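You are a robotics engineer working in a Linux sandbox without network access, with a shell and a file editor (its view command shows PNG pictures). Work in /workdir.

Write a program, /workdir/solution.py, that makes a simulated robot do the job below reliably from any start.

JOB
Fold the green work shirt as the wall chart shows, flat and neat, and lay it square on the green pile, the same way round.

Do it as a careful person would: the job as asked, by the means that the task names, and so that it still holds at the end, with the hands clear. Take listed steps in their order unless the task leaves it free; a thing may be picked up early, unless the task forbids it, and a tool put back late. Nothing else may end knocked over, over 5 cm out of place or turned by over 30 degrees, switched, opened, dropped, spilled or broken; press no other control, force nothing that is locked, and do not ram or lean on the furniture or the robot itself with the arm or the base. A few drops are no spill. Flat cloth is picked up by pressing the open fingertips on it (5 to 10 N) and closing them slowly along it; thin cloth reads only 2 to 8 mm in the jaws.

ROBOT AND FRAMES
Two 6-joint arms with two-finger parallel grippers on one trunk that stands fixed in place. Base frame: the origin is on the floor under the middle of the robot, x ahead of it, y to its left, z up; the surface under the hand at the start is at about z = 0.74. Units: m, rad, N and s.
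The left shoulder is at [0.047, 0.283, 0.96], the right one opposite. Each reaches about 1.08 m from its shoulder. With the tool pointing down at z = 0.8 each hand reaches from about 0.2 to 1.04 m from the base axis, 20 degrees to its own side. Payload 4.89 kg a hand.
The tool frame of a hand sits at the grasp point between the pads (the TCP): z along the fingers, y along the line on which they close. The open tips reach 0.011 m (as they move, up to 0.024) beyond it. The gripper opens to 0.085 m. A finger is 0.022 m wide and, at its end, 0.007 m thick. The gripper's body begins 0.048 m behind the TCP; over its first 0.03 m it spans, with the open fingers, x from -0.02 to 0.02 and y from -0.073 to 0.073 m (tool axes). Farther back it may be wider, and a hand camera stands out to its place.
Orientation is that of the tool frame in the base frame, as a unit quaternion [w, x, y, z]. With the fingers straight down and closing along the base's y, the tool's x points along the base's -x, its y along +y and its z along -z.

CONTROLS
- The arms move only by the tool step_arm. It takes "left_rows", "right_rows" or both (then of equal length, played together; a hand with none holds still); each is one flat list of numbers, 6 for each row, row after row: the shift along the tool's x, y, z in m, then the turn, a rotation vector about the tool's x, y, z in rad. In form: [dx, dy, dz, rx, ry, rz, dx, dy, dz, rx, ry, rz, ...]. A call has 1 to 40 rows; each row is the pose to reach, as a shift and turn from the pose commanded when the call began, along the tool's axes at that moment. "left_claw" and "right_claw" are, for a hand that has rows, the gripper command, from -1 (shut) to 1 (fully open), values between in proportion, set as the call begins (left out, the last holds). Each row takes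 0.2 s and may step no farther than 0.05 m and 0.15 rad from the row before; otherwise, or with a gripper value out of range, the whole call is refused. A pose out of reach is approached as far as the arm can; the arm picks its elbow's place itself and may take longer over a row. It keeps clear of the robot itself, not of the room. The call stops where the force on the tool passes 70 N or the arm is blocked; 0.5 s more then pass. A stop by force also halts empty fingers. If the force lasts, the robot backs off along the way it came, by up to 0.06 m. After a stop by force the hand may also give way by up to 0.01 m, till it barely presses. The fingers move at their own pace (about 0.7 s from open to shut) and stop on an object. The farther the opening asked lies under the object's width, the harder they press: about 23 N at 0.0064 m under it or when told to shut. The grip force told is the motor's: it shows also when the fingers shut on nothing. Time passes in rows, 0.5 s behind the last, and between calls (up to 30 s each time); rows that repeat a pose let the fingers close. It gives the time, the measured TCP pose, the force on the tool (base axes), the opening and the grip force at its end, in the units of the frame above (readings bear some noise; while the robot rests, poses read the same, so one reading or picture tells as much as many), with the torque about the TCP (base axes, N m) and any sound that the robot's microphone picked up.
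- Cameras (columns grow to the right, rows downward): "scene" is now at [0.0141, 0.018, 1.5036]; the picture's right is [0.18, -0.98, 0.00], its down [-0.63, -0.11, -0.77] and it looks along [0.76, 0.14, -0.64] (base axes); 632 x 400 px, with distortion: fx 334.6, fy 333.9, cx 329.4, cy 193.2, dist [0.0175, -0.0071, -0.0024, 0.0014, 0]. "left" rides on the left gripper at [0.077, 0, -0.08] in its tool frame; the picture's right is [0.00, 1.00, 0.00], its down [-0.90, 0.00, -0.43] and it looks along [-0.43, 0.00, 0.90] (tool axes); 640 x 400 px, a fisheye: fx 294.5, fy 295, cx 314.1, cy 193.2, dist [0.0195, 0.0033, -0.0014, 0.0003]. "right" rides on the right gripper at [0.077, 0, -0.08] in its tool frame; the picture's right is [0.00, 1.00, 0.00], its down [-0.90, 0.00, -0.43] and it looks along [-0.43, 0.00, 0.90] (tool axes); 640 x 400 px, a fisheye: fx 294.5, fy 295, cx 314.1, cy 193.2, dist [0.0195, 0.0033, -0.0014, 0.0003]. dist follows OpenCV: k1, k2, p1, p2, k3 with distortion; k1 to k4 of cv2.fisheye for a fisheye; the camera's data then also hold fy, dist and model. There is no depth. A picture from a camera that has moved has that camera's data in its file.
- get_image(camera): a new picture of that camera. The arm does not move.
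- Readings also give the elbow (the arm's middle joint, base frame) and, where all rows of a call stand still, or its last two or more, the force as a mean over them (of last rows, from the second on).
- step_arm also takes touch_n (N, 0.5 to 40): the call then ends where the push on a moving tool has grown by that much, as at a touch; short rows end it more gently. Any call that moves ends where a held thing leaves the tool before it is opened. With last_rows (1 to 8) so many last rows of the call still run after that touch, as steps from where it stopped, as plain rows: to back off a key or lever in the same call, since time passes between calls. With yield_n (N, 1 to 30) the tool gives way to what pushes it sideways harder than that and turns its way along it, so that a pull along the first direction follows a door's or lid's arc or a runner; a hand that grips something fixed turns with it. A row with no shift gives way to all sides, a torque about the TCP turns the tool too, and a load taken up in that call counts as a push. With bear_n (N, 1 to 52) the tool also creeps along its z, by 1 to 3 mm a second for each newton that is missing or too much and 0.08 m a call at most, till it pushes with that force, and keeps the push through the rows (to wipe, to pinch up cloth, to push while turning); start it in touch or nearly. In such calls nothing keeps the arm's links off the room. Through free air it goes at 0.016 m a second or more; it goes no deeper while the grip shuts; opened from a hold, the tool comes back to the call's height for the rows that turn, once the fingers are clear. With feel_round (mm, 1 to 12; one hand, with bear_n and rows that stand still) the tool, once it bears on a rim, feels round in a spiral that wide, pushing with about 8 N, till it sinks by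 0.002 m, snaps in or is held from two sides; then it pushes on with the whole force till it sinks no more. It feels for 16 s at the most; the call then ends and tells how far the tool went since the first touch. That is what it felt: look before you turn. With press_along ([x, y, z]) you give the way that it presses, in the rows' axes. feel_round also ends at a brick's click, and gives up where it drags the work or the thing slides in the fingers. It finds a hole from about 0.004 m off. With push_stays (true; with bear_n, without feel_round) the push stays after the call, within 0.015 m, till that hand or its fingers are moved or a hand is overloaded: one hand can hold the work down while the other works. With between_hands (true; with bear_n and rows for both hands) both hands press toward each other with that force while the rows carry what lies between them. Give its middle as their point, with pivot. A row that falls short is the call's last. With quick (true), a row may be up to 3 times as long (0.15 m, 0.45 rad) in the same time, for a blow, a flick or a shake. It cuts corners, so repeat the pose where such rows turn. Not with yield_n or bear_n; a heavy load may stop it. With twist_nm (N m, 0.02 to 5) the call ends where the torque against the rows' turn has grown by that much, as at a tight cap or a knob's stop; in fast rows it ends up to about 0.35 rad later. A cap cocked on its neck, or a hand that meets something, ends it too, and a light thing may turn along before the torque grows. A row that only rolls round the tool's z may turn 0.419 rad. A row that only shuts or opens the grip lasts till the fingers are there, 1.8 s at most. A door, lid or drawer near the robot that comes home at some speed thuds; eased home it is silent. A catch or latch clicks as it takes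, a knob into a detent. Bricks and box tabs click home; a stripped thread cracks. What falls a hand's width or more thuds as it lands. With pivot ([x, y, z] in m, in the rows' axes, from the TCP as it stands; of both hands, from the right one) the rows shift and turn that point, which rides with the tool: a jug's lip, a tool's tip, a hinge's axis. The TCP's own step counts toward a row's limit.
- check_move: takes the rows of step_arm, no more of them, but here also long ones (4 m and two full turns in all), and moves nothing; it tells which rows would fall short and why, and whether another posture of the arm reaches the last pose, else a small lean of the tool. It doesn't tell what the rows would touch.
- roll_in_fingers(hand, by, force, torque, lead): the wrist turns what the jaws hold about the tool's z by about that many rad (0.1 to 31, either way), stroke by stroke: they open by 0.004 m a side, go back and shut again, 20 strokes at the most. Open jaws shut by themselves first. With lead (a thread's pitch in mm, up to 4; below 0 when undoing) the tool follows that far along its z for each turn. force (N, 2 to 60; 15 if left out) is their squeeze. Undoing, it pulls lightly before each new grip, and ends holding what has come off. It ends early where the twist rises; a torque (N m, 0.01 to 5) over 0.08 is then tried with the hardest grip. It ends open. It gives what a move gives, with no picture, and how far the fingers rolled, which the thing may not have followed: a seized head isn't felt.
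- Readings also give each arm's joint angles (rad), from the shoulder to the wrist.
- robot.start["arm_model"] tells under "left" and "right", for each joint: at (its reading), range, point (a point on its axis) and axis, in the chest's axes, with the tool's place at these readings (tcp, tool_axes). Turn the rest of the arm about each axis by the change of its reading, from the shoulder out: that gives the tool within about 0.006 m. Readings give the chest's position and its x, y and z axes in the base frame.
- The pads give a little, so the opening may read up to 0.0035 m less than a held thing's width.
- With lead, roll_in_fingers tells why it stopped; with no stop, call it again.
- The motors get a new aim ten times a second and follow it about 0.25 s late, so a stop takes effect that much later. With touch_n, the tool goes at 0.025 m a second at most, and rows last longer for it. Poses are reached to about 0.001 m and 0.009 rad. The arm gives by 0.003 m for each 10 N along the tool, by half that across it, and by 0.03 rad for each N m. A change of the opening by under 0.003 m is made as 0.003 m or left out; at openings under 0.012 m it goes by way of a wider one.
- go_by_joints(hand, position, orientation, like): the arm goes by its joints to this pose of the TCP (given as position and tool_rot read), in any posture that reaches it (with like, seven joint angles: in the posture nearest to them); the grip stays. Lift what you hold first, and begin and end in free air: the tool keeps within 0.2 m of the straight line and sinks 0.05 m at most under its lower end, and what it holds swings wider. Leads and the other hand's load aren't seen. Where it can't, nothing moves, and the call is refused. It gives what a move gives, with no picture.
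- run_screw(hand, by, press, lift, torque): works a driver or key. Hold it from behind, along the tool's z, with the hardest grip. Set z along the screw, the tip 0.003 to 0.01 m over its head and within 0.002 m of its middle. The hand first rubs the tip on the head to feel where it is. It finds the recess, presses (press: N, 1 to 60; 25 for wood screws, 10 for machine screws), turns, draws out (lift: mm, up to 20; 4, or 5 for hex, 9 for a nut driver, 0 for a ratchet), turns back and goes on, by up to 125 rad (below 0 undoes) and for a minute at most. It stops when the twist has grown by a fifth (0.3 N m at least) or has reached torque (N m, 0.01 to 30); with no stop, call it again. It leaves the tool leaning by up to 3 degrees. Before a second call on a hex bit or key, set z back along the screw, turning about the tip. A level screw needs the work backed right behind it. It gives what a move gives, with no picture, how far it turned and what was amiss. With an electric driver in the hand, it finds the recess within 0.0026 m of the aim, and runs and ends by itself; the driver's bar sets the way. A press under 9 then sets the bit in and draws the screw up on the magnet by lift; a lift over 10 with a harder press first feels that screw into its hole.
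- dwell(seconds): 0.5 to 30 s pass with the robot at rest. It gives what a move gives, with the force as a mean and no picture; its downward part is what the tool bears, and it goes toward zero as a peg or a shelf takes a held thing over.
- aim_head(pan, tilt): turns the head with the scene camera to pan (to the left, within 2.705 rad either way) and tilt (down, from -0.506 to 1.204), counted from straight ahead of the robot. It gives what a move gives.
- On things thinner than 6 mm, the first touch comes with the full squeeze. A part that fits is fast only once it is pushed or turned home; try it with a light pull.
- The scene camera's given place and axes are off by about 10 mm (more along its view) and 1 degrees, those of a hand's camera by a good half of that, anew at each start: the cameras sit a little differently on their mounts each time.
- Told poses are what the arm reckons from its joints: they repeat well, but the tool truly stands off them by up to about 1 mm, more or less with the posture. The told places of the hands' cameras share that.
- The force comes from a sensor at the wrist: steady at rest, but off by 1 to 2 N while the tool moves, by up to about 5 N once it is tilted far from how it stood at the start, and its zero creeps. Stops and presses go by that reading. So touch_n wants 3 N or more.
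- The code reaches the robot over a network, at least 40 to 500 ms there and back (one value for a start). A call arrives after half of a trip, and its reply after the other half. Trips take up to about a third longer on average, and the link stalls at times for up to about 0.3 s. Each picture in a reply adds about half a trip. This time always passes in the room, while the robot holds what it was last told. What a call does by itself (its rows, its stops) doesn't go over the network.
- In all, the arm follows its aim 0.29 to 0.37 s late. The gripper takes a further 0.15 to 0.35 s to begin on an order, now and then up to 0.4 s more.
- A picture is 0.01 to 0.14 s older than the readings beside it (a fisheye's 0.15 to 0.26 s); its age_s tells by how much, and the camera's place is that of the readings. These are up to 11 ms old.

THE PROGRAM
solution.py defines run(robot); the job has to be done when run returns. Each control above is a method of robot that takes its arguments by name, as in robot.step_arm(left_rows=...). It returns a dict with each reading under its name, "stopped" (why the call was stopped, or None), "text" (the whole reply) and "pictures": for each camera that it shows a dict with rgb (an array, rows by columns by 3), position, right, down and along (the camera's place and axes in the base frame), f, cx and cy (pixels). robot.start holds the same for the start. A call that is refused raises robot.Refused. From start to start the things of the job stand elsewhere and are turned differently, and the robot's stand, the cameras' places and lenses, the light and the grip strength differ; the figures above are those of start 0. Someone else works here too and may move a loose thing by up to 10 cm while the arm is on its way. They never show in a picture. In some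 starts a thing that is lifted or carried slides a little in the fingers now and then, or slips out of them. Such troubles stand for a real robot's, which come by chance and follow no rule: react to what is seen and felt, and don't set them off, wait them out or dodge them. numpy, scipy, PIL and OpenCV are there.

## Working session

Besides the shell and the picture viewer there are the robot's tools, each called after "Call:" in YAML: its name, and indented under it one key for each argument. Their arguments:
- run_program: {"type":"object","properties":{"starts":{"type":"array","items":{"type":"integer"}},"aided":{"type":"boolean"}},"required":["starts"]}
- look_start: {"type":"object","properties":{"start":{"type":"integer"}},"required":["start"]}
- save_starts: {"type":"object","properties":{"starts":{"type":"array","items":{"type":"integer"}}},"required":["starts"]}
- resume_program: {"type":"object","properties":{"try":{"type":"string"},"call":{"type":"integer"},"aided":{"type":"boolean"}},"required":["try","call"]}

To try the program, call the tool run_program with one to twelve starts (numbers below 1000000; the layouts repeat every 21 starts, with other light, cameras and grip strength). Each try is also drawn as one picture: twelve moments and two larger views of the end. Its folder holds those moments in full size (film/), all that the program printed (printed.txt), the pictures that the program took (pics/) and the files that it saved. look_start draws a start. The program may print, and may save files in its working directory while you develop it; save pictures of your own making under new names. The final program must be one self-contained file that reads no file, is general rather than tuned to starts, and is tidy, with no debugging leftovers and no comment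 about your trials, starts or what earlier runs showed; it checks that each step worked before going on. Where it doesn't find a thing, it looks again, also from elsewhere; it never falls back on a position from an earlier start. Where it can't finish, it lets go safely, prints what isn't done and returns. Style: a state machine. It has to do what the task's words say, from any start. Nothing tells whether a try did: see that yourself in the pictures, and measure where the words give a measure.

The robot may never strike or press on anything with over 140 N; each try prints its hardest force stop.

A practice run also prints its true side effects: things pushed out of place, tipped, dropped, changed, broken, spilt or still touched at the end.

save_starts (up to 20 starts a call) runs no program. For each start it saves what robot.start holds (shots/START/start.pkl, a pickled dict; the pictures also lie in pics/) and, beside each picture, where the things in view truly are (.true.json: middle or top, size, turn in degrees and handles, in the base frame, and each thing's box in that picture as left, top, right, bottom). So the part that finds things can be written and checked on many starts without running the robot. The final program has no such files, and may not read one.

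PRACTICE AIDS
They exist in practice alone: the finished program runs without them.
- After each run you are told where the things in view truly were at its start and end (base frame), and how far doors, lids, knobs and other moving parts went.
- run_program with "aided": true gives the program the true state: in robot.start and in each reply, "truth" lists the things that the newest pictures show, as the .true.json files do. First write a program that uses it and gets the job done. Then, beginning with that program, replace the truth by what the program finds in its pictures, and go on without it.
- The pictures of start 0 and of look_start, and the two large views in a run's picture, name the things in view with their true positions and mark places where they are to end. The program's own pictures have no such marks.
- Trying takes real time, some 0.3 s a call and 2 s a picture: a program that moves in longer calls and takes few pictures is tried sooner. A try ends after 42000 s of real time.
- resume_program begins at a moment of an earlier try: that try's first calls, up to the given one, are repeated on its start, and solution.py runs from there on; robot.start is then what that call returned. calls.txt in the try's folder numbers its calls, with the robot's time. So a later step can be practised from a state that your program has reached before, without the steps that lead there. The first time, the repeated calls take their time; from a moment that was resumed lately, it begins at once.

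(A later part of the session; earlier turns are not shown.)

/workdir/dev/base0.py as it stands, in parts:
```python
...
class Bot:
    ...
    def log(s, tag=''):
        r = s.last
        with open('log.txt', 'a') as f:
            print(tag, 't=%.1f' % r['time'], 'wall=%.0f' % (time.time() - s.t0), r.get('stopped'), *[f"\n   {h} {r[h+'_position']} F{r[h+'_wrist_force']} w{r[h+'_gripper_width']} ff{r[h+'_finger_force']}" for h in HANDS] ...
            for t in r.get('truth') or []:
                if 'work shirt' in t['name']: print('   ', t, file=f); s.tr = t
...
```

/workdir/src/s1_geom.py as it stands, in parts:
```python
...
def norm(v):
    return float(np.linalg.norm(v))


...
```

```bash
cd /workdir && cat solution.py; cat runs/005_start0/log.txt | cut -c1-220 | head -70
```

```text
import time, pickle, json
import numpy as np, cv2
from scipy.spatial.transform import Rotation as Rot, Slerp

DOWN = np.diag([-1., 1., -1.])
HANDS = ('left', 'right')

def rotv(v): return Rot.from_rotvec(v).as_matrix()
def down(yaw=0.): return rotv([0, 0, yaw]) @ DOWN
def unit(v): v = np.asarray(v, float); return v / (np.linalg.norm(v) + 1e-12)

class Bot:
    def __init__(s, robot):
        s.r = robot; s.last = robot.start; s.n = 0; s.t0 = time.time()
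    def pose(s, h):
        q = s.last[h + '_tool_rot']
        return np.array(s.last[h + '_position'], float), Rot.from_quat([q[1], q[2], q[3], q[0]]).as_matrix()
    def log(s, tag=''):
        r = s.last
        with open('log.txt', 'a') as f:
            print(tag, 't=%.1f' % r['time'], 'wall=%.0f' % (time.time() - s.t0), r.get('stopped'), *[f"\n   {h} {r[h+'_position']} F{r[h+'_wrist_force']} w{r[h+'_gripper_width']} ff{r[h+'_finger_force']}" for h in HANDS], file=f)
            for t in r.get('truth') or []:
                if 'work shirt' in t['name']: print('   ', t, file=f); s.tr = t
    def path(s, paths, claws={}, step=0.04, turn=0.12, hold=0, **kw):
        """paths: hand -> list of (p, R) waypoints"""
        cur = {h: s.pose(h) for h in paths}
        seq = {h: [] for h in paths}
        prev = dict(cur)
        for i in range(len(next(iter(paths.values())))):
            n = 1
            for h in paths:
                p, R = paths[h][i]
                n = max(n, int(np.ceil(np.linalg.norm(p - prev[h][0]) / step)), int(np.ceil(Rot.from_matrix(prev[h][1].T @ R).magnitude() / turn)))
            for h in paths:
                p, R = paths[h][i]; p = np.array(p, float); p0, R0 = prev[h]
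                rv = Rot.from_matrix(R0.T @ R).as_rotvec()
                for k in range(1, n + 1): seq[h].append((p0 + (p - p0) * k / n, R0 @ rotv(rv * k / n)))
                prev[h] = (p, R)
        for h in paths: seq[h] += [seq[h][-1]] * hold
        N = len(next(iter(seq.values())))
        for a in range(0, N, 40):
            args = dict(kw)
            for h in paths:
                p0, R0 = cur[h]; rows = []
                for p, R in seq[h][a:a + 40]:
                    rows += list(R0.T @ (p - p0)) + list(Rot.from_matrix(R0.T @ R).as_rotvec())
                args[h + '_rows'] = [float(x) for x in rows]
                if h in claws: args[h + '_claw'] = claws[h]
                cur[h] = seq[h][min(a + 39, N - 1)]
            s.last = s.r.step_arm(**args)
            if s.last['stopped']: break
        return s.last
    def go(s, h, p, R=None, claw=None, **kw):
        return s.path({h: [(np.array(p, float), s.pose(h)[1] if R is None else R)]}, {} if claw is None else {h: claw}, **kw)
    def claw(s, h, c, n=4, **kw):
        s.last = s.r.step_arm(**{h + '_rows': [0.] * 6 * n, h + '_claw': c}, **kw); return s.last
    def pic(s, c):
        r = s.r.get_image(camera=c); s.last = {**s.last, **r}; return r['pictures'][c]
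SIDE = {'left': 1., 'right': -1.}
UPPER, FORE, WRIST, TOOL, OFFSET = 0.425, 0.392, 0.100, 0.242, 0.134
def base_of(h): return np.array([0.06, 0.42 * SIDE[h], 0.96])
def ik(h, p, R):
    """returns (q0,q1,q3,q4,q5,q6), stretch"""
    s = SIDE[h]; z = R[:, 2]
    w = np.asarray(p) - TOOL * z - base_of(h)
    rho = np.hypot(w[0], w[1])
    if rho < OFFSET + 1e-3: return None, 9.
    r = np.sqrt(rho ** 2 - OFFSET ** 2)
    az = np.arctan2(w[1], w[0]) + s * np.arctan2(OFFSET, r)
    er = np.array([np.cos(az), np.sin(az), 0]); el = np.array([-er[1], er[0], 0])
    th = np.arctan2(z @ er, -z[2])
    if th < -2.2: th += 2 * np.pi
    q5 = np.arccos(np.clip(-s * (z @ el), -1, 1))
    a, b = r - WRIST * np.cos(th), w[2] - WRIST * np.sin(th)
    d = np.hypot(a, b)
    q3 = np.arccos(np.clip((d * d - UPPER ** 2 - FORE ** 2) / (2 * UPPER * FORE), -1, 1))
    q1 = np.arctan2(a, b) - np.arctan2(FORE * np.sin(q3), UPPER + FORE * np.cos(q3))
    e5 = er * np.cos(th) + np.array([0, 0, np.sin(th)])
    x0 = -e5; y0 = np.cross(z, x0)
    q6 = -s * np.arctan2(R[:, 0] @ y0, R[:, 0] @ x0)
    return np.array([-s * az, q1, q3, th + q1 + q3, q5, q6]), d
def radial(h, p):
    v = np.asarray(p, float)[:2] - base_of(h)[:2]; return np.arctan2(v[1], v[0])
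def tilted(h, p, tilt, yaw):
    a = radial(h, p)
    return rotv(np.array([np.sin(a), -np.cos(a), 0]) * tilt) @ down(yaw)
def easy(h, p, yaw, least=0., lim=0.785):
    for t in np.arange(least, 2.1, 0.05):
        R = tilted(h, p, t, yaw)
        if ik(h, p, R)[1] < lim: return R
    return min((tilted(h, p, t, yaw) for t in np.arange(least, 2.1, 0.05)), key=lambda R: ik(h, p, R)[1])
def project(c, P):
    d = P - c['position']
    x, y, z = d @ c['right'], d @ c['down'], d @ c['along']
    k = c['dist']
    if c['model'] == 'fisheye':
        r = np.hypot(x, y) + 1e-12; th = np.arctan2(r, z); t2 = th*th
        s = th * (1 + t2*(k[0] + t2*(k[1] + t2*(k[2] + t2*k[3])))) / r
        u, v = x*s, y*s; ok = th < 1.15
    else:
        ok = z > 1e-3; z = np.maximum(z, 1e-3); x = x/z; y = y/z; r2 = x*x + y*y
        ok &= r2 < 2.2
        s = 1 + r2*(k[0] + r2*(k[1] + r2*k[4]))
        u = x*s + 2*k[2]*x*y + k[3]*(r2 + 2*x*x); v = y*s + k[2]*(r2 + 2*y*y) + 2*k[3]*x*y
    return np.where(ok, u*c['f'] + c['cx'], -1), np.where(ok, v*c['fy'] + c['cy'], -1)
def green(rgb):
    f = cv2.GaussianBlur(rgb, (0, 0), 0.8).astype('f4') + 2
    return (f[..., 1] > 1.15 * f[..., 0]) & (f[..., 1] > 1.05 * f[..., 2])
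def green_points(c, x0, x1, y0, y1, z=0.745, res=0.003):
    X, Y = np.meshgrid(np.arange(x0, x1, res), np.arange(y0, y1, res), indexing='ij')
    u, v = project(c, np.dstack([X, Y, X*0 + z]))
    m = cv2.remap(green(c['rgb']).astype('u1'), u.astype('f4'), v.astype('f4'), cv2.INTER_NEAREST)
    m = cv2.morphologyEx(m, cv2.MORPH_OPEN, np.ones((3, 3), 'u1'))
    n, lab, st, _ = cv2.connectedComponentsWithStats(m)
    if n < 2: return np.zeros((0, 2))
    k = lab == 1 + np.argmax(st[1:, 4])
    return np.c_[X[k], Y[k]]
def near_yaw(y, ref):
    return (y - ref + np.pi / 2) % np.pi - np.pi / 2 + ref
def V(*a): return np.array(a, float)
def pinch(b, tg, g):
    op = 0.03 if g == 3 else 0.045
    R = {h: easy(h, [xy[0], xy[1], 0.77], yaw, lim=0.805) for h, (xy, yaw) in tg.items()}
    z = 0.7665 if g == 0 else 0.7645 + (0.001 if g == 3 else 0)
    b.path({h: [(V(*xy, 0.86), R[h]), (V(*xy, 0.79), R[h]), (V(*xy, 0.772), R[h]), (V(*xy, z), R[h])] for h, (xy, _) in tg.items()}, {h: op / 0.0425 - 1 for h in tg}, step=0.09, turn=0.3, quick=True); b.log('at')
    if g == 0:
        b.last = b.r.step_arm(**{h + '_rows': [0.] * 6 for h in tg}, **{h + '_claw': -1 for h in tg}, bear_n=7)
    else:
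        a = {}
        for h in tg:
            dz = np.clip((b.last[h + '_wrist_force'][2] - 7) * 0.0003, -0.002, 0.006)
            a[h + '_rows'] = [float(x) for k in range(5) for x in list(R[h].T @ V(0, 0, dz + 0.0005 * k)) + [0, 0, 0]]
            a[h + '_claw'] = -0.97 if g == 2 else -1
        b.last = b.r.step_arm(**a)
    b.log('shut')
def inward(P, p):
    near = P[np.linalg.norm(P - p, axis=1) < 0.06]
    return unit(near.mean(0) - p) if len(near) > 5 else V(1, 0)
def ok(b, hs):
    return not b.last['stopped'] and all(b.last[h + '_gripper_width'] > 0.0005 for h in hs)
def run(robot):
    b = Bot(robot); b.log('start %f' % time.time())
    T = {t['name']: t for t in robot.start['truth']}
    xf, yp = T['red clamp']['centre'][0] - 0.26, T['red clamp']['centre'][1] - 0.021
    yc = yp - 0.32; t = b.tr
    g = {.707: 0, .698: 1, .615: 2, .572: 3, .642: 0, .591: 1, .555: 2, .682: 3, .648: 0, .67: 1, .71: 2, .722: 3}[t['centre'][0]]
    shut = -0.97 if g == 2 else -1
    x0 = max(xf + 0.08, 0.34); X = xf + 0.3
    b.last = robot.aim_head(pan=0., tilt=0.6)
    wait = {h: (V(X - 0.03, yc + SIDE[h] * 0.3, 1.1), DOWN) for h in HANDS}
    c = V(*t['centre'][:2]); p = V(*t['neck'][:2]); d = unit(c - p); p = p + 0.015 * d
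    b.path({'right': [wait['right']], 'left': [(V(*p, 1.0), easy('left', V(*p, 1.0), 0))]})
    b.pic('left')
    pinch(b, {'left': (p, near_yaw(np.arctan2(d[1], d[0]), 0))}, g)
    h, o = 'left', 'right'
    p0 = b.pose(h)[0]; top = V(X, yc - 0.13, 1.45); L = 0.6
    p1 = V(X, top[1], 0.74 + L + 0.04); p2 = p1 + [0, 0.3, -0.26]
    b.path({h: [(p0 + [0, 0, .1], b.pose(h)[1]), (top, easy(h, top, 0, .5))]}, {h: shut}, step=0.08, turn=0.25, quick=True, hold=2); b.log('lifted')
    if not ok(b, [h]): return print('lost 1')
    b.path({h: [(p1, easy(h, p1, 0, 0.5)), (p2, easy(h, p2, 0, 0.5))]}, step=0.05, turn=0.15)
    P = green_points(b.pic(o), X - .25, X + .25, yc - 0.24, yc + 0.27); b.log('tail')
    tip = P[P[:, 1] < P[:, 1].min() + 0.006].mean(0); d = inward(P, tip)
    pinch(b, {o: (tip + 0.022 * d, near_yaw(np.arctan2(d[1], d[0]), 0.7))}, g)
    w = 0.265
    e = {k: V(x0 + .1, yc + SIDE[k] * w, 1.3) for k in HANDS}
    b.path({k: [(b.pose(k)[0] * 0.7 + e[k] * 0.3, b.pose(k)[1]), (e[k], down(-SIDE[k] * 0.9))] for k in HANDS}, {k: shut for k in HANDS}, step=0.08, turn=0.25, quick=True, hold=2); b.log('spread')
    if not ok(b, HANDS): return print('lost 2')
    b.pic('scene'); b.log('spread')
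    b.path({k: [(V(x0, e[k][1], 1.22), down(-SIDE[k] * 0.9)), (V(x0 + .47, e[k][1], 0.8), down(-SIDE[k] * 0.9))] for k in HANDS}, step=0.05, turn=0.15); b.log('lay')
    b.claw(h, 0., 1)
    b.path({h: [(b.pose(h)[0] + [0, 0, .1], b.pose(h)[1]), (V(x0 + .17, yc + .1, 1.2), DOWN)]}, {h: 1}, step=0.1, turn=0.3, quick=True)
    P = green_points(b.pic(h), xf - .05, xf + .7, yc - 0.3, yc + 0.33); b.log('look')
    p = max((V(*q[:2]) for q in b.tr['own_corners'][:2]), key=lambda q: np.linalg.norm(q - b.pose(o)[0][:2])); d = inward(P, p)
    pinch(b, {h: (p + 0.022 * d, near_yaw(np.arctan2(d[1], d[0]), -0.5))}, g)
    w = 0.235
    e = {k: V(x0 + .1, yc + SIDE[k] * w, 1.58) for k in HANDS}
    b.path({k: [(b.pose(k)[0] + [0, 0, .2], b.pose(k)[1]), (e[k], easy(k, e[k], -SIDE[k] * 0.7, 0.5))] for k in HANDS}, {k: shut for k in HANDS}, step=0.08, turn=0.25, quick=True, hold=3); b.log('hem')
    if not ok(b, HANDS): return print('lost 3')
    b.pic('scene'); b.log('hem')
    b.path({k: [(V(x0 - .02, e[k][1], 1.5), easy(k, V(x0, e[k][1], 1.5), -SIDE[k] * 0.7, 0.3)), (V(0.97, e[k][1], 0.79), easy(k, V(0.97, e[k][1], 0.79), -SIDE[k] * 0.7))] for k in HANDS}, step=0.05, turn=0.15); b.log('lay')
    def release_and_look():
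        b.last = robot.step_arm(left_rows=[0.] * 6, right_rows=[0.] * 6, left_claw=0., right_claw=0.)
        e = {'left': V(min(xf + .32, .58), yc + .12, 1.29), 'right': V(xf + .22, yc - .24, 1.25)}
        b.path({k: [(b.pose(k)[0] + [-.03, 0, .1], b.pose(k)[1]), (e[k], DOWN)] for k in HANDS}, {k: 1 for k in HANDS}, step=0.1, turn=0.3, quick=True)
        b.pic('right'); c = b.pic('left'); b.log('look')
        return green_points(c, xf - .05, xf + .8, yc - 0.45, yc + 0.45)
    P = release_and_look()
    S = sorted((V(*q[:2]) for q in b.tr['own_corners'][2:]), key=lambda q: -q[1])
    tg = {}
    for k, p in zip(HANDS, S):
        d = inward(P, p); p = p + 0.022 * d
        if p[0] < xf + 0.01 or p[1] > yp - 0.015 or np.linalg.norm(S[0] - S[1]) < 0.2: return print('sleeve out of range', S)
        tg[k] = (p, near_yaw(np.arctan2(d[1], d[0]), -SIDE[k] * 0.5))
    pinch(b, tg, g)
    w = 0.36
    e = {k: V(x0 + .1, yc + 0.03 + SIDE[k] * w, 1.42) for k in HANDS}
    b.path({k: [(b.pose(k)[0] + [0, 0, .2], b.pose(k)[1]), (e[k], down(-SIDE[k] * 1.2))] for k in HANDS}, {k: shut for k in HANDS}, step=0.08, turn=0.25, quick=True, hold=3); b.log('sleeves')
    if not ok(b, HANDS): return print('lost 4')
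    b.pic('scene'); b.log('sleeves')
    b.path({k: [(V(x0 - .02, e[k][1], 1.4), down(-SIDE[k] * 1.2)), (V(x0 + .6, e[k][1], 0.8), easy(k, V(x0 + .6, e[k][1], 0.8), -SIDE[k] * 1.2))] for k in HANDS}, step=0.05, turn=0.15); b.log('lay')
    release_and_look()
    print('done')
start 1798422342.867115 t=0.0 wall=0 None 
   left [0.5057, 0.2424, 1.04] F[0.0, 0.0, 0.0] w0.0852 ff0.0 
   right [0.5267, -0.1915, 1.1123] F[0.0, 0.0, 0.0] w0.0852 ff0.0
    {'name': 'green work shirt', 'centre': [0.707, 0.034, 0.781], 'corners': [[0.561, 0.04, 0.752], [0.721, -0.079, 0.769], [0.844, 0.068, 0.742], [0.695, 0.154, 0.751]], 'top_z': 0.881, 'own_corners': [[0.564, 0.043, 0.
at t=7.5 wall=60 None 
   left [0.8302, 0.0568, 0.7691] F[0.7, 0.8, 5.2] w0.0456 ff0.8 
   right [0.6099, -0.1857, 1.0998] F[-0.1, 0.0, 0.2] w0.0852 ff0.1
    {'name': 'green work shirt', 'centre': [0.709, 0.033, 0.779], 'corners': [[0.561, 0.04, 0.752], [0.714, -0.081, 0.77], [0.844, 0.067, 0.741], [0.695, 0.154, 0.751]], 'top_z': 0.88, 'own_corners': [[0.564, 0.043, 0.74
shut t=10.0 wall=212 None 
   left [0.8305, 0.0565, 0.7709] F[1.1, -0.4, 7.4] w0.0076 ff13.7 
   right [0.6098, -0.1857, 1.0998] F[-0.1, 0.0, 0.1] w0.0852 ff0.0
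    {'name': 'green work shirt', 'centre': [0.709, 0.034, 0.779], 'corners': [[0.561, 0.04, 0.752], [0.722, -0.08, 0.768], [0.845, 0.056, 0.743], [0.695, 0.154, 0.751]], 'top_z': 0.88, 'own_corners': [[0.564, 0.043, 0.74
lifted t=13.6 wall=408 None 
   left [0.6429, -0.0155, 1.447] F[2.8, 1.8, -0.2] w0.0064 ff10.6 
   right [0.61, -0.1857, 1.0997] F[-0.1, 0.3, 0.0] w0.0852 ff0.0
    {'name': 'green work shirt', 'centre': [0.635, -0.024, 1.178], 'corners': [[0.547, 0.024, 1.164], [0.593, -0.099, 0.907], [0.754, -0.082, 1.164], [0.707, 0.038, 1.306]], 'top_z': 1.444, 'own_corners': [[0.647, 0.007,
tail t=16.7 wall=542 None 
   left [0.6412, 0.2825, 1.1184] F[0.7, 1.1, -0.3] w0.0064 ff10.4 
   right [0.61, -0.1858, 1.0997] F[-0.4, 0.3, 0.2] w0.0852 ff0.0
    {'name': 'green work shirt', 'centre': [0.62, 0.225, 0.874], 'corners': [[0.533, -0.004, 0.749], [0.639, -0.034, 0.745], [0.721, 0.319, 0.821], [0.558, 0.325, 0.831]], 'top_z': 1.115, 'own_corners': [[0.608, 0.008, 0
at t=20.6 wall=667 None 
   left [0.6415, 0.2822, 1.1184] F[1.1, 1.2, -0.4] w0.0064 ff10.6 
   right [0.618, 0.0042, 0.7664] F[-0.2, -0.3, 1.5] w0.0452 ff0.4
    {'name': 'green work shirt', 'centre': [0.619, 0.225, 0.874], 'corners': [[0.533, -0.005, 0.749], [0.64, -0.033, 0.743], [0.697, 0.351, 0.978], [0.552, 0.322, 0.833]], 'top_z': 1.115, 'own_corners': [[0.609, 0.011, 0
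shut t=23.6 wall=803 None 
   left [0.6413, 0.2821, 1.1185] F[1.1, 1.4, -0.5] w0.0064 ff10.6 
   right [0.6185, 0.0045, 0.767] F[-0.8, 0.3, 7.2] w0.0072 ff15.9
    {'name': 'green work shirt', 'centre': [0.62, 0.222, 0.874], 'corners': [[0.552, -0.006, 0.742], [0.635, -0.03, 0.751], [0.697, 0.35, 0.978], [0.554, 0.319, 0.831]], 'top_z': 1.115, 'own_corners': [[0.609, 0.024, 0.7
spread t=26.7 wall=976 None 
   left [0.5192, 0.378, 1.2998] F[0.4, -2.0, -1.1] w0.0064 ff10.3 
   right [0.5224, -0.1483, 1.2978] F[-0.5, 2.5, -1.0] w0.006 ff13.3
    {'name': 'green work shirt', 'centre': [0.512, 0.185, 1.188], 'corners': [[0.499, -0.179, 1.277], [0.527, -0.174, 1.273], [0.563, 0.433, 1.152], [0.496, 0.412, 1.243]], 'top_z': 1.3, 'own_corners': [[0.533, -0.133, 1
spread t=26.7 wall=1009 None 
   left [0.5192, 0.378, 1.2998] F[0.4, -2.0, -1.1] w0.0064 ff10.3 
   right [0.5224, -0.1483, 1.2978] F[-0.5, 2.5, -1.0] w0.006 ff13.3
    {'name': 'green work shirt', 'centre': [0.51, 0.185, 1.188], 'corners': [[0.498, -0.179, 1.277], [0.527, -0.174, 1.273], [0.561, 0.433, 1.151], [0.495, 0.412, 1.243]], 'top_z': 1.3, 'own_corners': [[0.533, -0.133, 1.
lay t=31.8 wall=1251 None 
   left [0.8865, 0.3793, 0.7994] F[0.0, -1.2, -0.4] w0.0064 ff10.9 
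   right [0.8875, -0.1532, 0.7999] F[-0.1, 2.4, -0.2] w0.006 ff12.9
    {'name': 'green work shirt', 'centre': [0.806, 0.178, 0.756], 'corners': [[0.663, 0.383, 0.755], [0.737, -0.105, 0.754], [0.892, -0.178, 0.774], [0.868, 0.418, 0.769]], 'top_z': 0.8, 'own_corners': [[0.897, -0.136, 0
look t=36.8 wall=1518 None 
   left [0.5911, 0.216, 1.2012] F[0.0, -0.2, -0.1] w0.0852 ff0.1 
   right [0.8878, -0.1535, 0.7987] F[-0.3, 0.6, -0.1] w0.0056 ff22.8
    {'name': 'green work shirt', 'centre': [0.809, 0.17, 0.752], 'corners': [[0.658, 0.381, 0.748], [0.737, -0.112, 0.753], [0.892, -0.179, 0.775], [0.884, 0.419, 0.755]], 'top_z': 0.793, 'own_corners': [[0.899, -0.139, 
at t=40.0 wall=1617 None 
   left [0.8249, -0.0927, 0.9199] F[0.9, 1.3, 0.5] w0.0452 ff0.0 
   right [0.8879, -0.1539, 0.7988] F[-0.3, 0.2, -0.2] w0.0056 ff22.6
    {'name': 'green work shirt', 'centre': [0.809, 0.17, 0.752], 'corners': [[0.658, 0.381, 0.748], [0.737, -0.112, 0.753], [0.892, -0.179, 0.775], [0.884, 0.419, 0.755]], 'top_z': 0.793, 'own_corners': [[0.899, -0.139, 
shut t=42.0 wall=1691 None 
   left [0.8259, -0.0926, 0.9177] F[0.9, 1.4, 0.6] w0.0 ff17.5 
   right [0.8879, -0.1535, 0.7986] F[-0.5, 0.1, -0.2] w0.0056 ff23.0
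    {'name': 'green work shirt', 'centre': [0.809, 0.17, 0.752], 'corners': [[0.658, 0.381, 0.748], [0.737, -0.112, 0.753], [0.892, -0.179, 0.775], [0.884, 0.419, 0.755]], 'top_z': 0.793, 'own_corners': [[0.899, -0.139, 
hem t=46.2 wall=1856 None 
   left [0.5184, 0.3464, 1.5808] F[1.2, 0.5, 1.1] w0.0 ff17.9 
   right [0.5198, -0.1245, 1.5803] F[0.1, 0.0, -0.6] w0.0052 ff22.3
    {'name': 'green work shirt', 'centre': [0.57, -0.101, 1.247], 'corners': [[0.465, -0.154, 1.02], [0.598, -0.205, 1.089], [0.684, -0.077, 0.937], [0.479, -0.045, 1.415]], 'top_z': 1.587, 'own_corners': [[0.546, -0.108
```

```bash
cd /workdir && for n in 0 3 4 5 6 7 10 13 14 15 16 19; do echo $n $(cat runs/005_start$n/printed.txt | head -2) $(ls runs/005_start$n/pics/*.png | xargs -n1 basename | tr '\n' ' '); done; cat dev/mont.py; python dev/mont.py a 4 480 $(ls runs/005_start7/pics/*.png)
```

```text
0 lost 3 000_left.png 000_right.png 000_scene.png 003_left.png 010_right.png 016_scene.png 021_left.png
3 lost 4 000_left.png 000_right.png 000_scene.png 003_left.png 010_right.png 016_scene.png 021_left.png 027_scene.png 032_right.png 033_left.png
4 lost 3 000_left.png 000_right.png 000_scene.png 003_left.png 011_right.png 016_scene.png 021_left.png
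5 lost 3 000_left.png 000_right.png 000_scene.png 003_left.png 010_right.png 016_scene.png 021_left.png
6 lost 4 000_left.png 000_right.png 000_scene.png 003_left.png 010_right.png 016_scene.png 021_left.png 026_scene.png 032_right.png 033_left.png
7 lost 4 000_left.png 000_right.png 000_scene.png 003_left.png 011_right.png 016_scene.png 021_left.png 026_scene.png 032_right.png 033_left.png
10 lost 3 000_left.png 000_right.png 000_scene.png 003_left.png 011_right.png 016_scene.png 021_left.png
13 lost 2 000_left.png 000_right.png 000_scene.png 003_left.png 010_right.png
14 lost 4 000_left.png 000_right.png 000_scene.png 004_left.png 010_right.png 016_scene.png 021_left.png 027_scene.png 033_right.png 034_left.png
15 lost 4 000_left.png 000_right.png 000_scene.png 003_left.png 010_right.png 015_scene.png 020_left.png 026_scene.png 031_right.png 032_left.png
16 done 000_left.png 000_right.png 000_scene.png 003_left.png 011_right.png 016_scene.png 021_left.png 027_scene.png 032_right.png 033_left.png 039_scene.png 044_right.png 045_left.png
19 done 000_left.png 000_right.png 000_scene.png 003_left.png 010_right.png 016_scene.png 021_left.png 027_scene.png 033_right.png 034_left.png 039_scene.png 044_right.png 045_left.png
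import sys,glob,cv2,numpy as np,os
def mont(files,out,cols=3,w=632):
    ims=[]
    for f in files:
        im=cv2.resize(cv2.imread(f),(w,w*400//632),interpolation=cv2.INTER_AREA if w<632 else cv2.INTER_CUBIC)
        if 'left' in os.path.basename(f) or 'right' in os.path.basename(f): im=im[::-1,::-1].copy()
        cv2.putText(im,'/'.join([f.split('/')[-3],f.split('/')[-1][:-4]]),(3,14),0,.5,(0,255,255),1); ims.append(im)
    while len(ims)%cols: ims.append(ims[0]*0)
    cv2.imwrite(out,np.vstack([np.hstack(ims[i:i+cols]) for i in range(0,len(ims),cols)]))
if __name__=='__main__':
    mont(sys.argv[4:],sys.argv[1],int(sys.argv[2]),int(sys.argv[3]))Traceback (most recent call last):
  File "/workdir/dev/mont.py", line 11, in <module>
    mont(sys.argv[4:],sys.argv[1],int(sys.argv[2]),int(sys.argv[3]))
    ~~~~^^^^^^^^^^^^^^^^^^^^^^^^^^^^^^^^^^^^^^^^^^^^^^^^^^^^^^^^^^^^
  File "/workdir/dev/mont.py", line 9, in mont
    cv2.imwrite(out,np.vstack([np.hstack(ims[i:i+cols]) for i in range(0,len(ims),cols)]))
    ~~~~~~~~~~~^^^^^^^^^^^^^^^^^^^^^^^^^^^^^^^^^^^^^^^^^^^^^^^^^^^^^^^^^^^^^^^^^^^^^^^^^^^
cv2.error: OpenCV(4.12.0) /io/opencv/modules/imgcodecs/src/loadsave.cpp:1051: error: (-2:Unspecified error) could not find a writer for the specified extension in function 'imwrite_'
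```

```bash
cd /workdir && python dev/mont.py pics/a.png 4 480 $(ls runs/005_start19/pics/*.png) $(ls runs/005_start7/pics/02*.png) && python dev/mont.py pics/b.png 4 480 runs/005_start*/pics/02[01]_left.png; ls runs/005_start19/film
```

```text
00_0s.png
01_7s.png
02_20s.png
03_26s.png
04_26s.png
05_37s.png
06_43s.png
07_50s.png
08_57s.png
09_67s.png
10_79s.png
11_83s.png
```

View /workdir/pics/a.png

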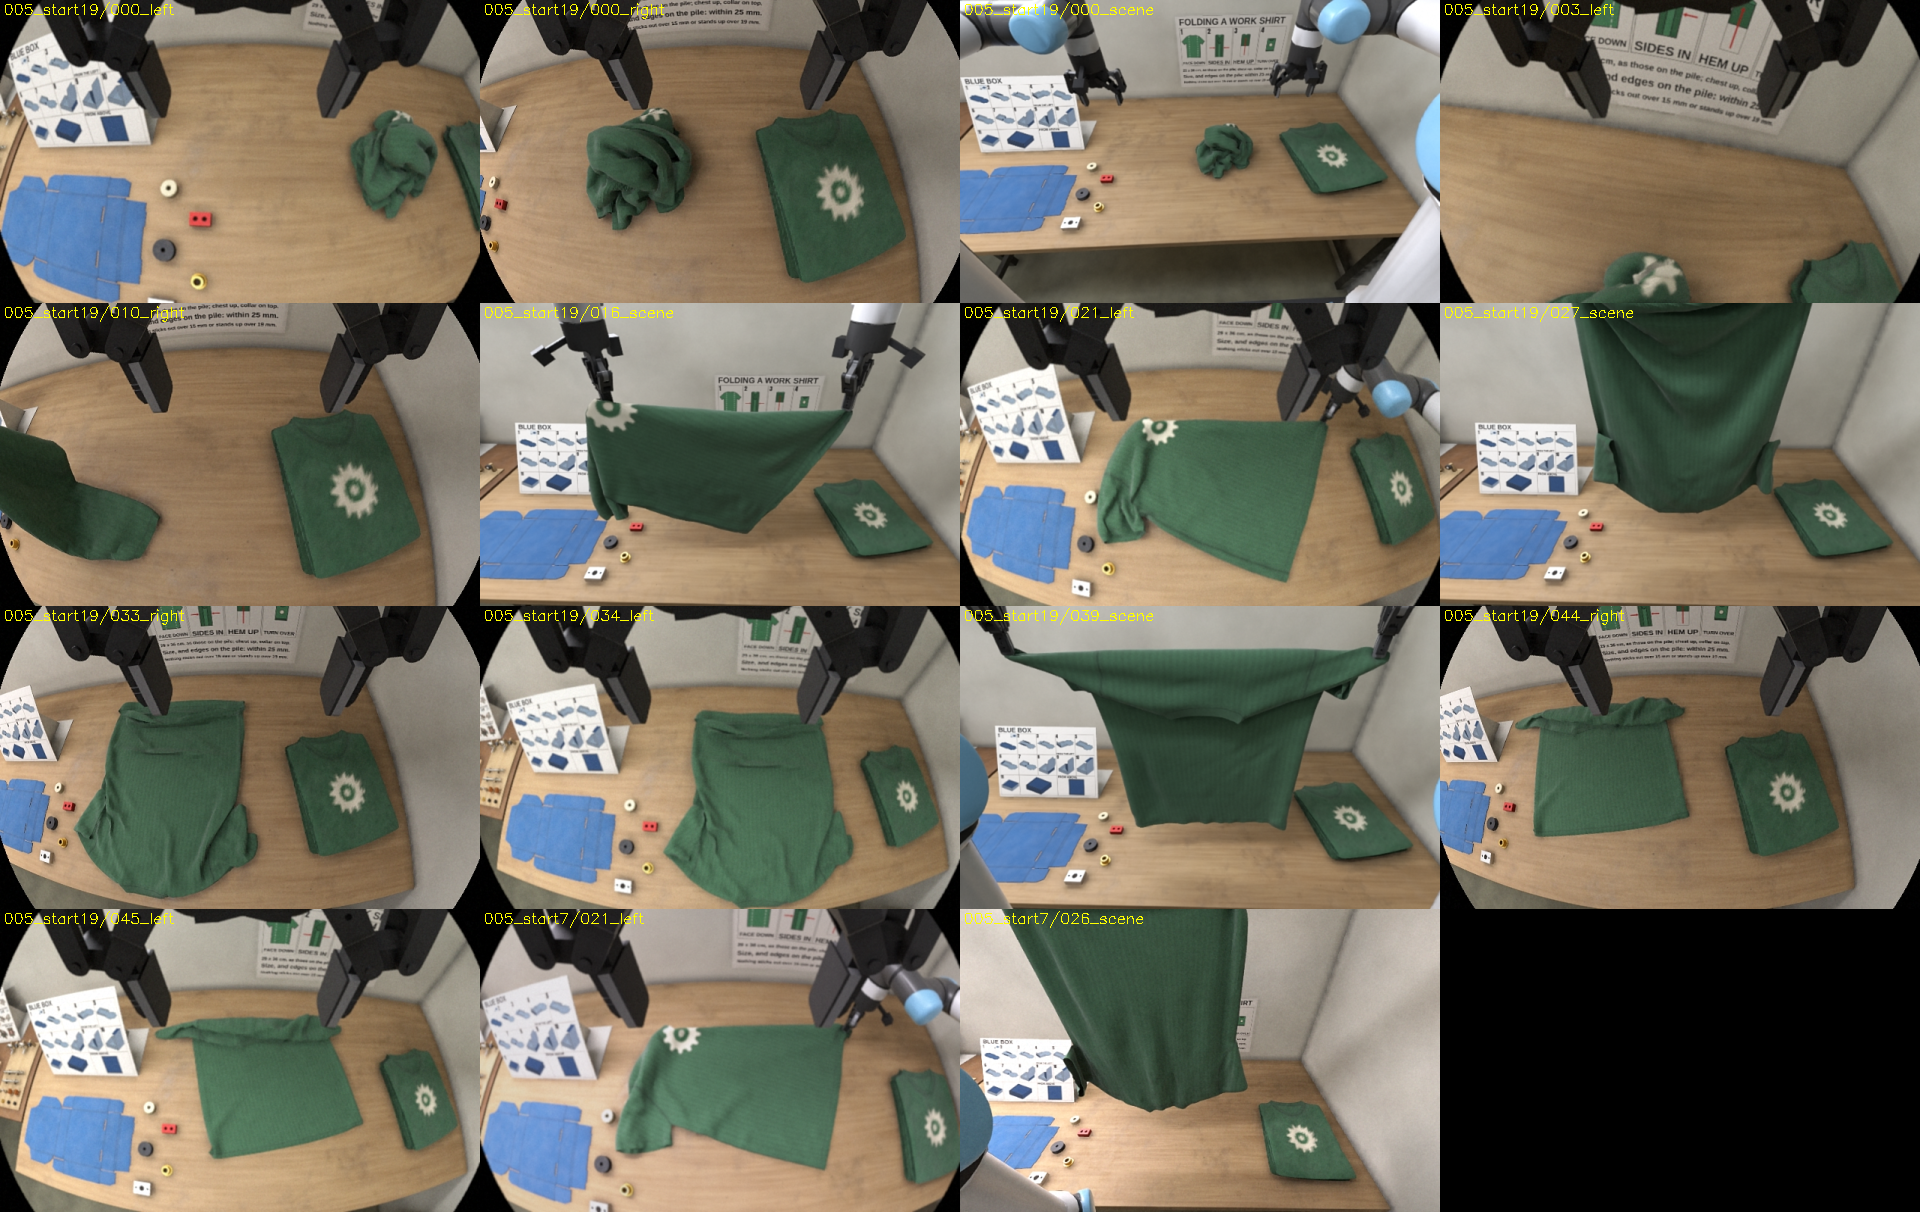

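View /workdir/pics/b.png

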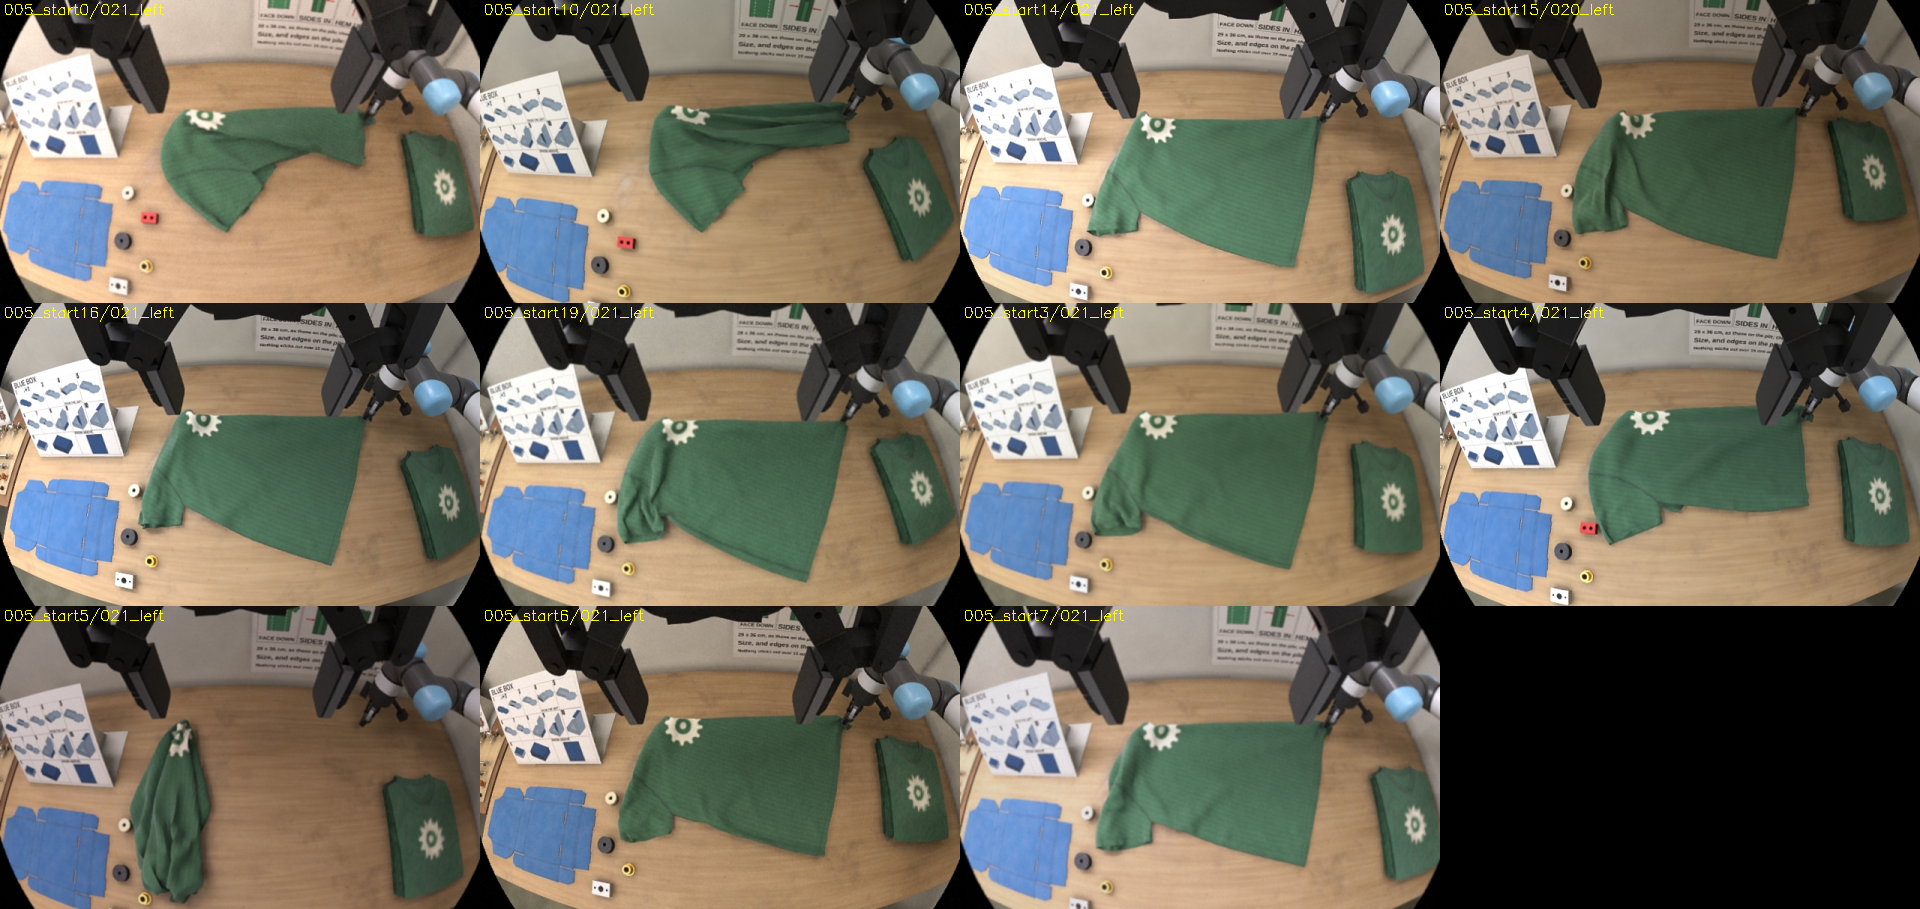

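```bash
cd /workdir && cat > dev/g1.py <<'E'
import re,ast,numpy as np,sys
for n in (3,6,7,14,15,16,19):
    L=open(f'runs/005_start{n}/log.txt').read().split('\n'); i=0; R=[]
    while i+3<len(L):
        tag=L[i].split()[0]; H=[]
        for k in(1,2):
            m=re.match(r'\s+\w+ (\[.*?\]) F(\[.*?\]) w(\S+)',L[i+k]); H.append((np.array(eval(m[1])),np.array(eval(m[2])),float(m[3])))
        t=None
        if L[i+3].strip().startswith('{'): t=ast.literal_eval(L[i+3].strip()); i+=4
        else: i+=3
        R.append((tag,H,t))
    seen=0
    for tag,H,t in R:
        if tag=='hem' and not seen or (tag=='lay' and seen==1) or (tag=='look' and seen==2) or tag=='spread':
            if tag!='spread': seen+=1
            c=np.array(t['own_corners']); 
            k=[np.argmin(np.linalg.norm(c[:2]-h[0],axis=1)) for h in H]
            print(n,tag,'D=%.3f'%np.linalg.norm(H[0][0]-H[1][0]),'Fy',H[0][1][1],H[1][1][1],'w',H[0][2],H[1][2],'rel',(c[k[0]]-H[0][0]).round(3),(c[k[1]]-H[1][0]).round(3),k,'cd %.3f'%np.linalg.norm(c[0]-c[1]), c.tolist() if tag=='look' else '')
E
python dev/g1.py | uniq
```

```text
3 spread D=0.529 Fy -0.5 0.8 w 0.0052 0.0029 rel [-0.016 -0.546 -0.016] [-0.013 -0.016 -0.014] [np.int64(1), np.int64(1)] cd 0.464 
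3 hem D=0.463 Fy -2.9 1.1 w 0.0036 0.0029 rel [-0.005  0.01  -0.018] [-0.008 -0.006 -0.017] [np.int64(0), np.int64(1)] cd 0.479 
3 lay D=0.469 Fy -2.8 2.2 w 0.0036 0.0032 rel [-0.013  0.013 -0.012] [-0.014 -0.009 -0.014] [np.int64(0), np.int64(1)] cd 0.491 
3 look D=0.366 Fy 0.1 0.2 w 0.0848 0.0852 rel [ 0.389  0.092 -0.53 ] [ 0.45   0.02  -0.484] [np.int64(0), np.int64(1)] cd 0.430 [[0.967, 0.274, 0.757], [0.959, -0.156, 0.766], [0.554, -0.168, 0.741], [0.602, 0.272, 0.741]]
6 spread D=0.526 Fy -1.0 1.3 w 0.0052 0.0035 rel [-0.006 -0.556 -0.048] [-0.006 -0.03  -0.044] [np.int64(1), np.int64(1)] cd 0.412 
6 spread D=0.526 Fy -1.0 1.3 w 0.0052 0.0035 rel [-0.006 -0.556 -0.048] [-0.006 -0.03  -0.044] [np.int64(1), np.int64(1)] cd 0.411 
6 hem D=0.463 Fy -7.4 5.9 w 0.0035 0.0035 rel [-0.     0.007 -0.027] [ 0.011 -0.015 -0.049] [np.int64(0), np.int64(1)] cd 0.485 
6 lay D=0.476 Fy -11.6 11.6 w 0.0035 0.0035 rel [-0.013  0.012 -0.021] [-0.008 -0.032 -0.039] [np.int64(0), np.int64(1)] cd 0.520 
6 look D=0.346 Fy 0.1 -0.1 w 0.0853 0.0847 rel [ 0.357 -0.1   -0.537] [ 0.397 -0.045 -0.484] [np.int64(0), np.int64(1)] cd 0.289 [[0.94, 0.024, 0.748], [0.961, -0.264, 0.764], [0.662, -0.205, 0.741], [0.671, 0.218, 0.741]]
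7 spread D=0.525 Fy -1.2 0.8 w 0.0048 0.0027 rel [-0.012 -0.549 -0.045] [-0.01  -0.024 -0.043] [np.int64(1), np.int64(1)] cd 0.414 
7 spread D=0.525 Fy -1.2 0.8 w 0.0048 0.0027 rel [-0.012 -0.549 -0.045] [-0.01  -0.024 -0.043] [np.int64(1), np.int64(1)] cd 0.416 
7 hem D=0.463 Fy -4.2 2.9 w 0.0027 0.0027 rel [-0.003  0.011 -0.02 ] [ 0.008 -0.006 -0.048] [np.int64(0), np.int64(1)] cd 0.481 
7 lay D=0.474 Fy -7.8 7.5 w 0.0027 0.0027 rel [-0.012  0.011 -0.017] [-0.004 -0.024 -0.036] [np.int64(0), np.int64(1)] cd 0.510 
7 look D=0.378 Fy 0.1 -0.3 w 0.0849 0.0852 rel [ 0.404  0.136 -0.537] [ 0.491  0.07  -0.494] [np.int64(0), np.int64(1)] cd 0.428 [[0.969, 0.417, 0.753], [0.954, -0.011, 0.756], [0.608, -0.048, 0.741], [0.589, 0.374, 0.741]]
14 spread D=0.530 Fy -1.2 0.7 w 0.0064 0.0024 rel [-0.001 -0.55  -0.022] [-0.003 -0.02  -0.02 ] [np.int64(1), np.int64(1)] cd 0.452 
14 spread D=0.530 Fy -1.2 0.7 w 0.0064 0.0024 rel [-0.001 -0.55  -0.022] [-0.003 -0.02  -0.02 ] [np.int64(1), np.int64(1)] cd 0.453 
14 hem D=0.464 Fy -2.1 1.1 w 0.0044 0.0024 rel [-0.008  0.011 -0.016] [ 0.006 -0.012 -0.024] [np.int64(0), np.int64(1)] cd 0.487 
14 lay D=0.471 Fy -2.9 3.1 w 0.0048 0.0024 rel [-0.013  0.013 -0.009] [-0.003 -0.018 -0.021] [np.int64(0), np.int64(1)] cd 0.502 
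14 look D=0.375 Fy 0.7 0.4 w 0.0848 0.0852 rel [ 0.406  0.065 -0.535] [ 0.52  -0.031 -0.5  ] [np.int64(0), np.int64(1)] cd 0.455 [[0.969, 0.197, 0.756], [0.981, -0.258, 0.75], [0.495, -0.256, 0.741], [0.567, 0.26, 0.741]]
15 spread D=0.528 Fy -0.9 1.2 w 0.0052 0.0036 rel [-0.015 -0.545 -0.02 ] [-0.012 -0.017 -0.018] [np.int64(1), np.int64(1)] cd 0.448 
15 spread D=0.528 Fy -0.9 1.2 w 0.0052 0.0036 rel [-0.015 -0.544 -0.02 ] [-0.012 -0.016 -0.018] [np.int64(1), np.int64(1)] cd 0.447 
15 hem D=0.466 Fy -1.4 0.9 w 0.0029 0.0036 rel [-0.003  0.009 -0.019] [-0.001 -0.005 -0.026] [np.int64(0), np.int64(1)] cd 0.480 
15 lay D=0.469 Fy -1.6 2.6 w 0.0029 0.0036 rel [-0.011  0.011 -0.015] [-0.011 -0.012 -0.023] [np.int64(0), np.int64(1)] cd 0.492 
15 look D=0.370 Fy -0.3 -0.2 w 0.0852 0.0852 rel [ 0.381  0.12  -0.523] [ 0.468  0.02  -0.492] [np.int64(0), np.int64(1)] cd 0.460 [[0.962, 0.304, 0.768], [0.976, -0.156, 0.757], [0.57, -0.133, 0.741], [0.571, 0.31, 0.744]]
16 spread D=0.528 Fy -0.8 1.0 w 0.006 0.0048 rel [-0.014 -0.55  -0.021] [-0.012 -0.021 -0.018] [np.int64(1), np.int64(1)] cd 0.463 
16 spread D=0.528 Fy -0.8 1.0 w 0.006 0.0048 rel [-0.014 -0.55  -0.021] [-0.012 -0.021 -0.018] [np.int64(1), np.int64(1)] cd 0.462 
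16 hem D=0.468 Fy -1.2 1.0 w 0.0036 0.0048 rel [-0.     0.008 -0.023] [-0.01  -0.005 -0.019] [np.int64(0), np.int64(1)] cd 0.481 
16 lay D=0.475 Fy -2.8 2.1 w 0.0036 0.0048 rel [-0.011  0.014 -0.019] [-0.017 -0.008 -0.011] [np.int64(0), np.int64(1)] cd 0.497 
16 look D=0.361 Fy 0.1 -0.3 w 0.0852 0.0852 rel [ 0.404  0.075 -0.543] [ 0.395 -0.015 -0.483] [np.int64(0), np.int64(1)] cd 0.450 [[0.983, 0.208, 0.745], [0.956, -0.241, 0.767], [0.551, -0.217, 0.741], [0.526, 0.244, 0.76]]
19 spread D=0.528 Fy -1.0 0.9 w 0.0044 0.0009 rel [-0.019 -0.528 -0.05 ] [-0.02  0.   -0.05] [np.int64(1), np.int64(1)] cd 0.436 
19 spread D=0.528 Fy -1.0 0.9 w 0.0044 0.0009 rel [-0.019 -0.528 -0.05 ] [-0.02  0.   -0.05] [np.int64(1), np.int64(1)] cd 0.437 
19 hem D=0.469 Fy -0.3 3.5 w 0.0024 0.0009 rel [ 0.002  0.004 -0.018] [-0.008  0.017 -0.045] [np.int64(0), np.int64(1)] cd 0.457 
19 lay D=0.469 Fy -1.3 2.0 w 0.0024 0.0009 rel [-0.007  0.007 -0.016] [-0.025  0.008 -0.035] [np.int64(0), np.int64(1)] cd 0.469 
19 look D=0.363 Fy -0.2 0.4 w 0.0851 0.0851 rel [ 0.382  0.091 -0.524] [ 0.386  0.01  -0.496] [np.int64(0), np.int64(1)] cd 0.441 [[0.963, 0.228, 0.766], [0.947, -0.213, 0.754], [0.529, -0.258, 0.742], [0.514, 0.261, 0.757]]
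```

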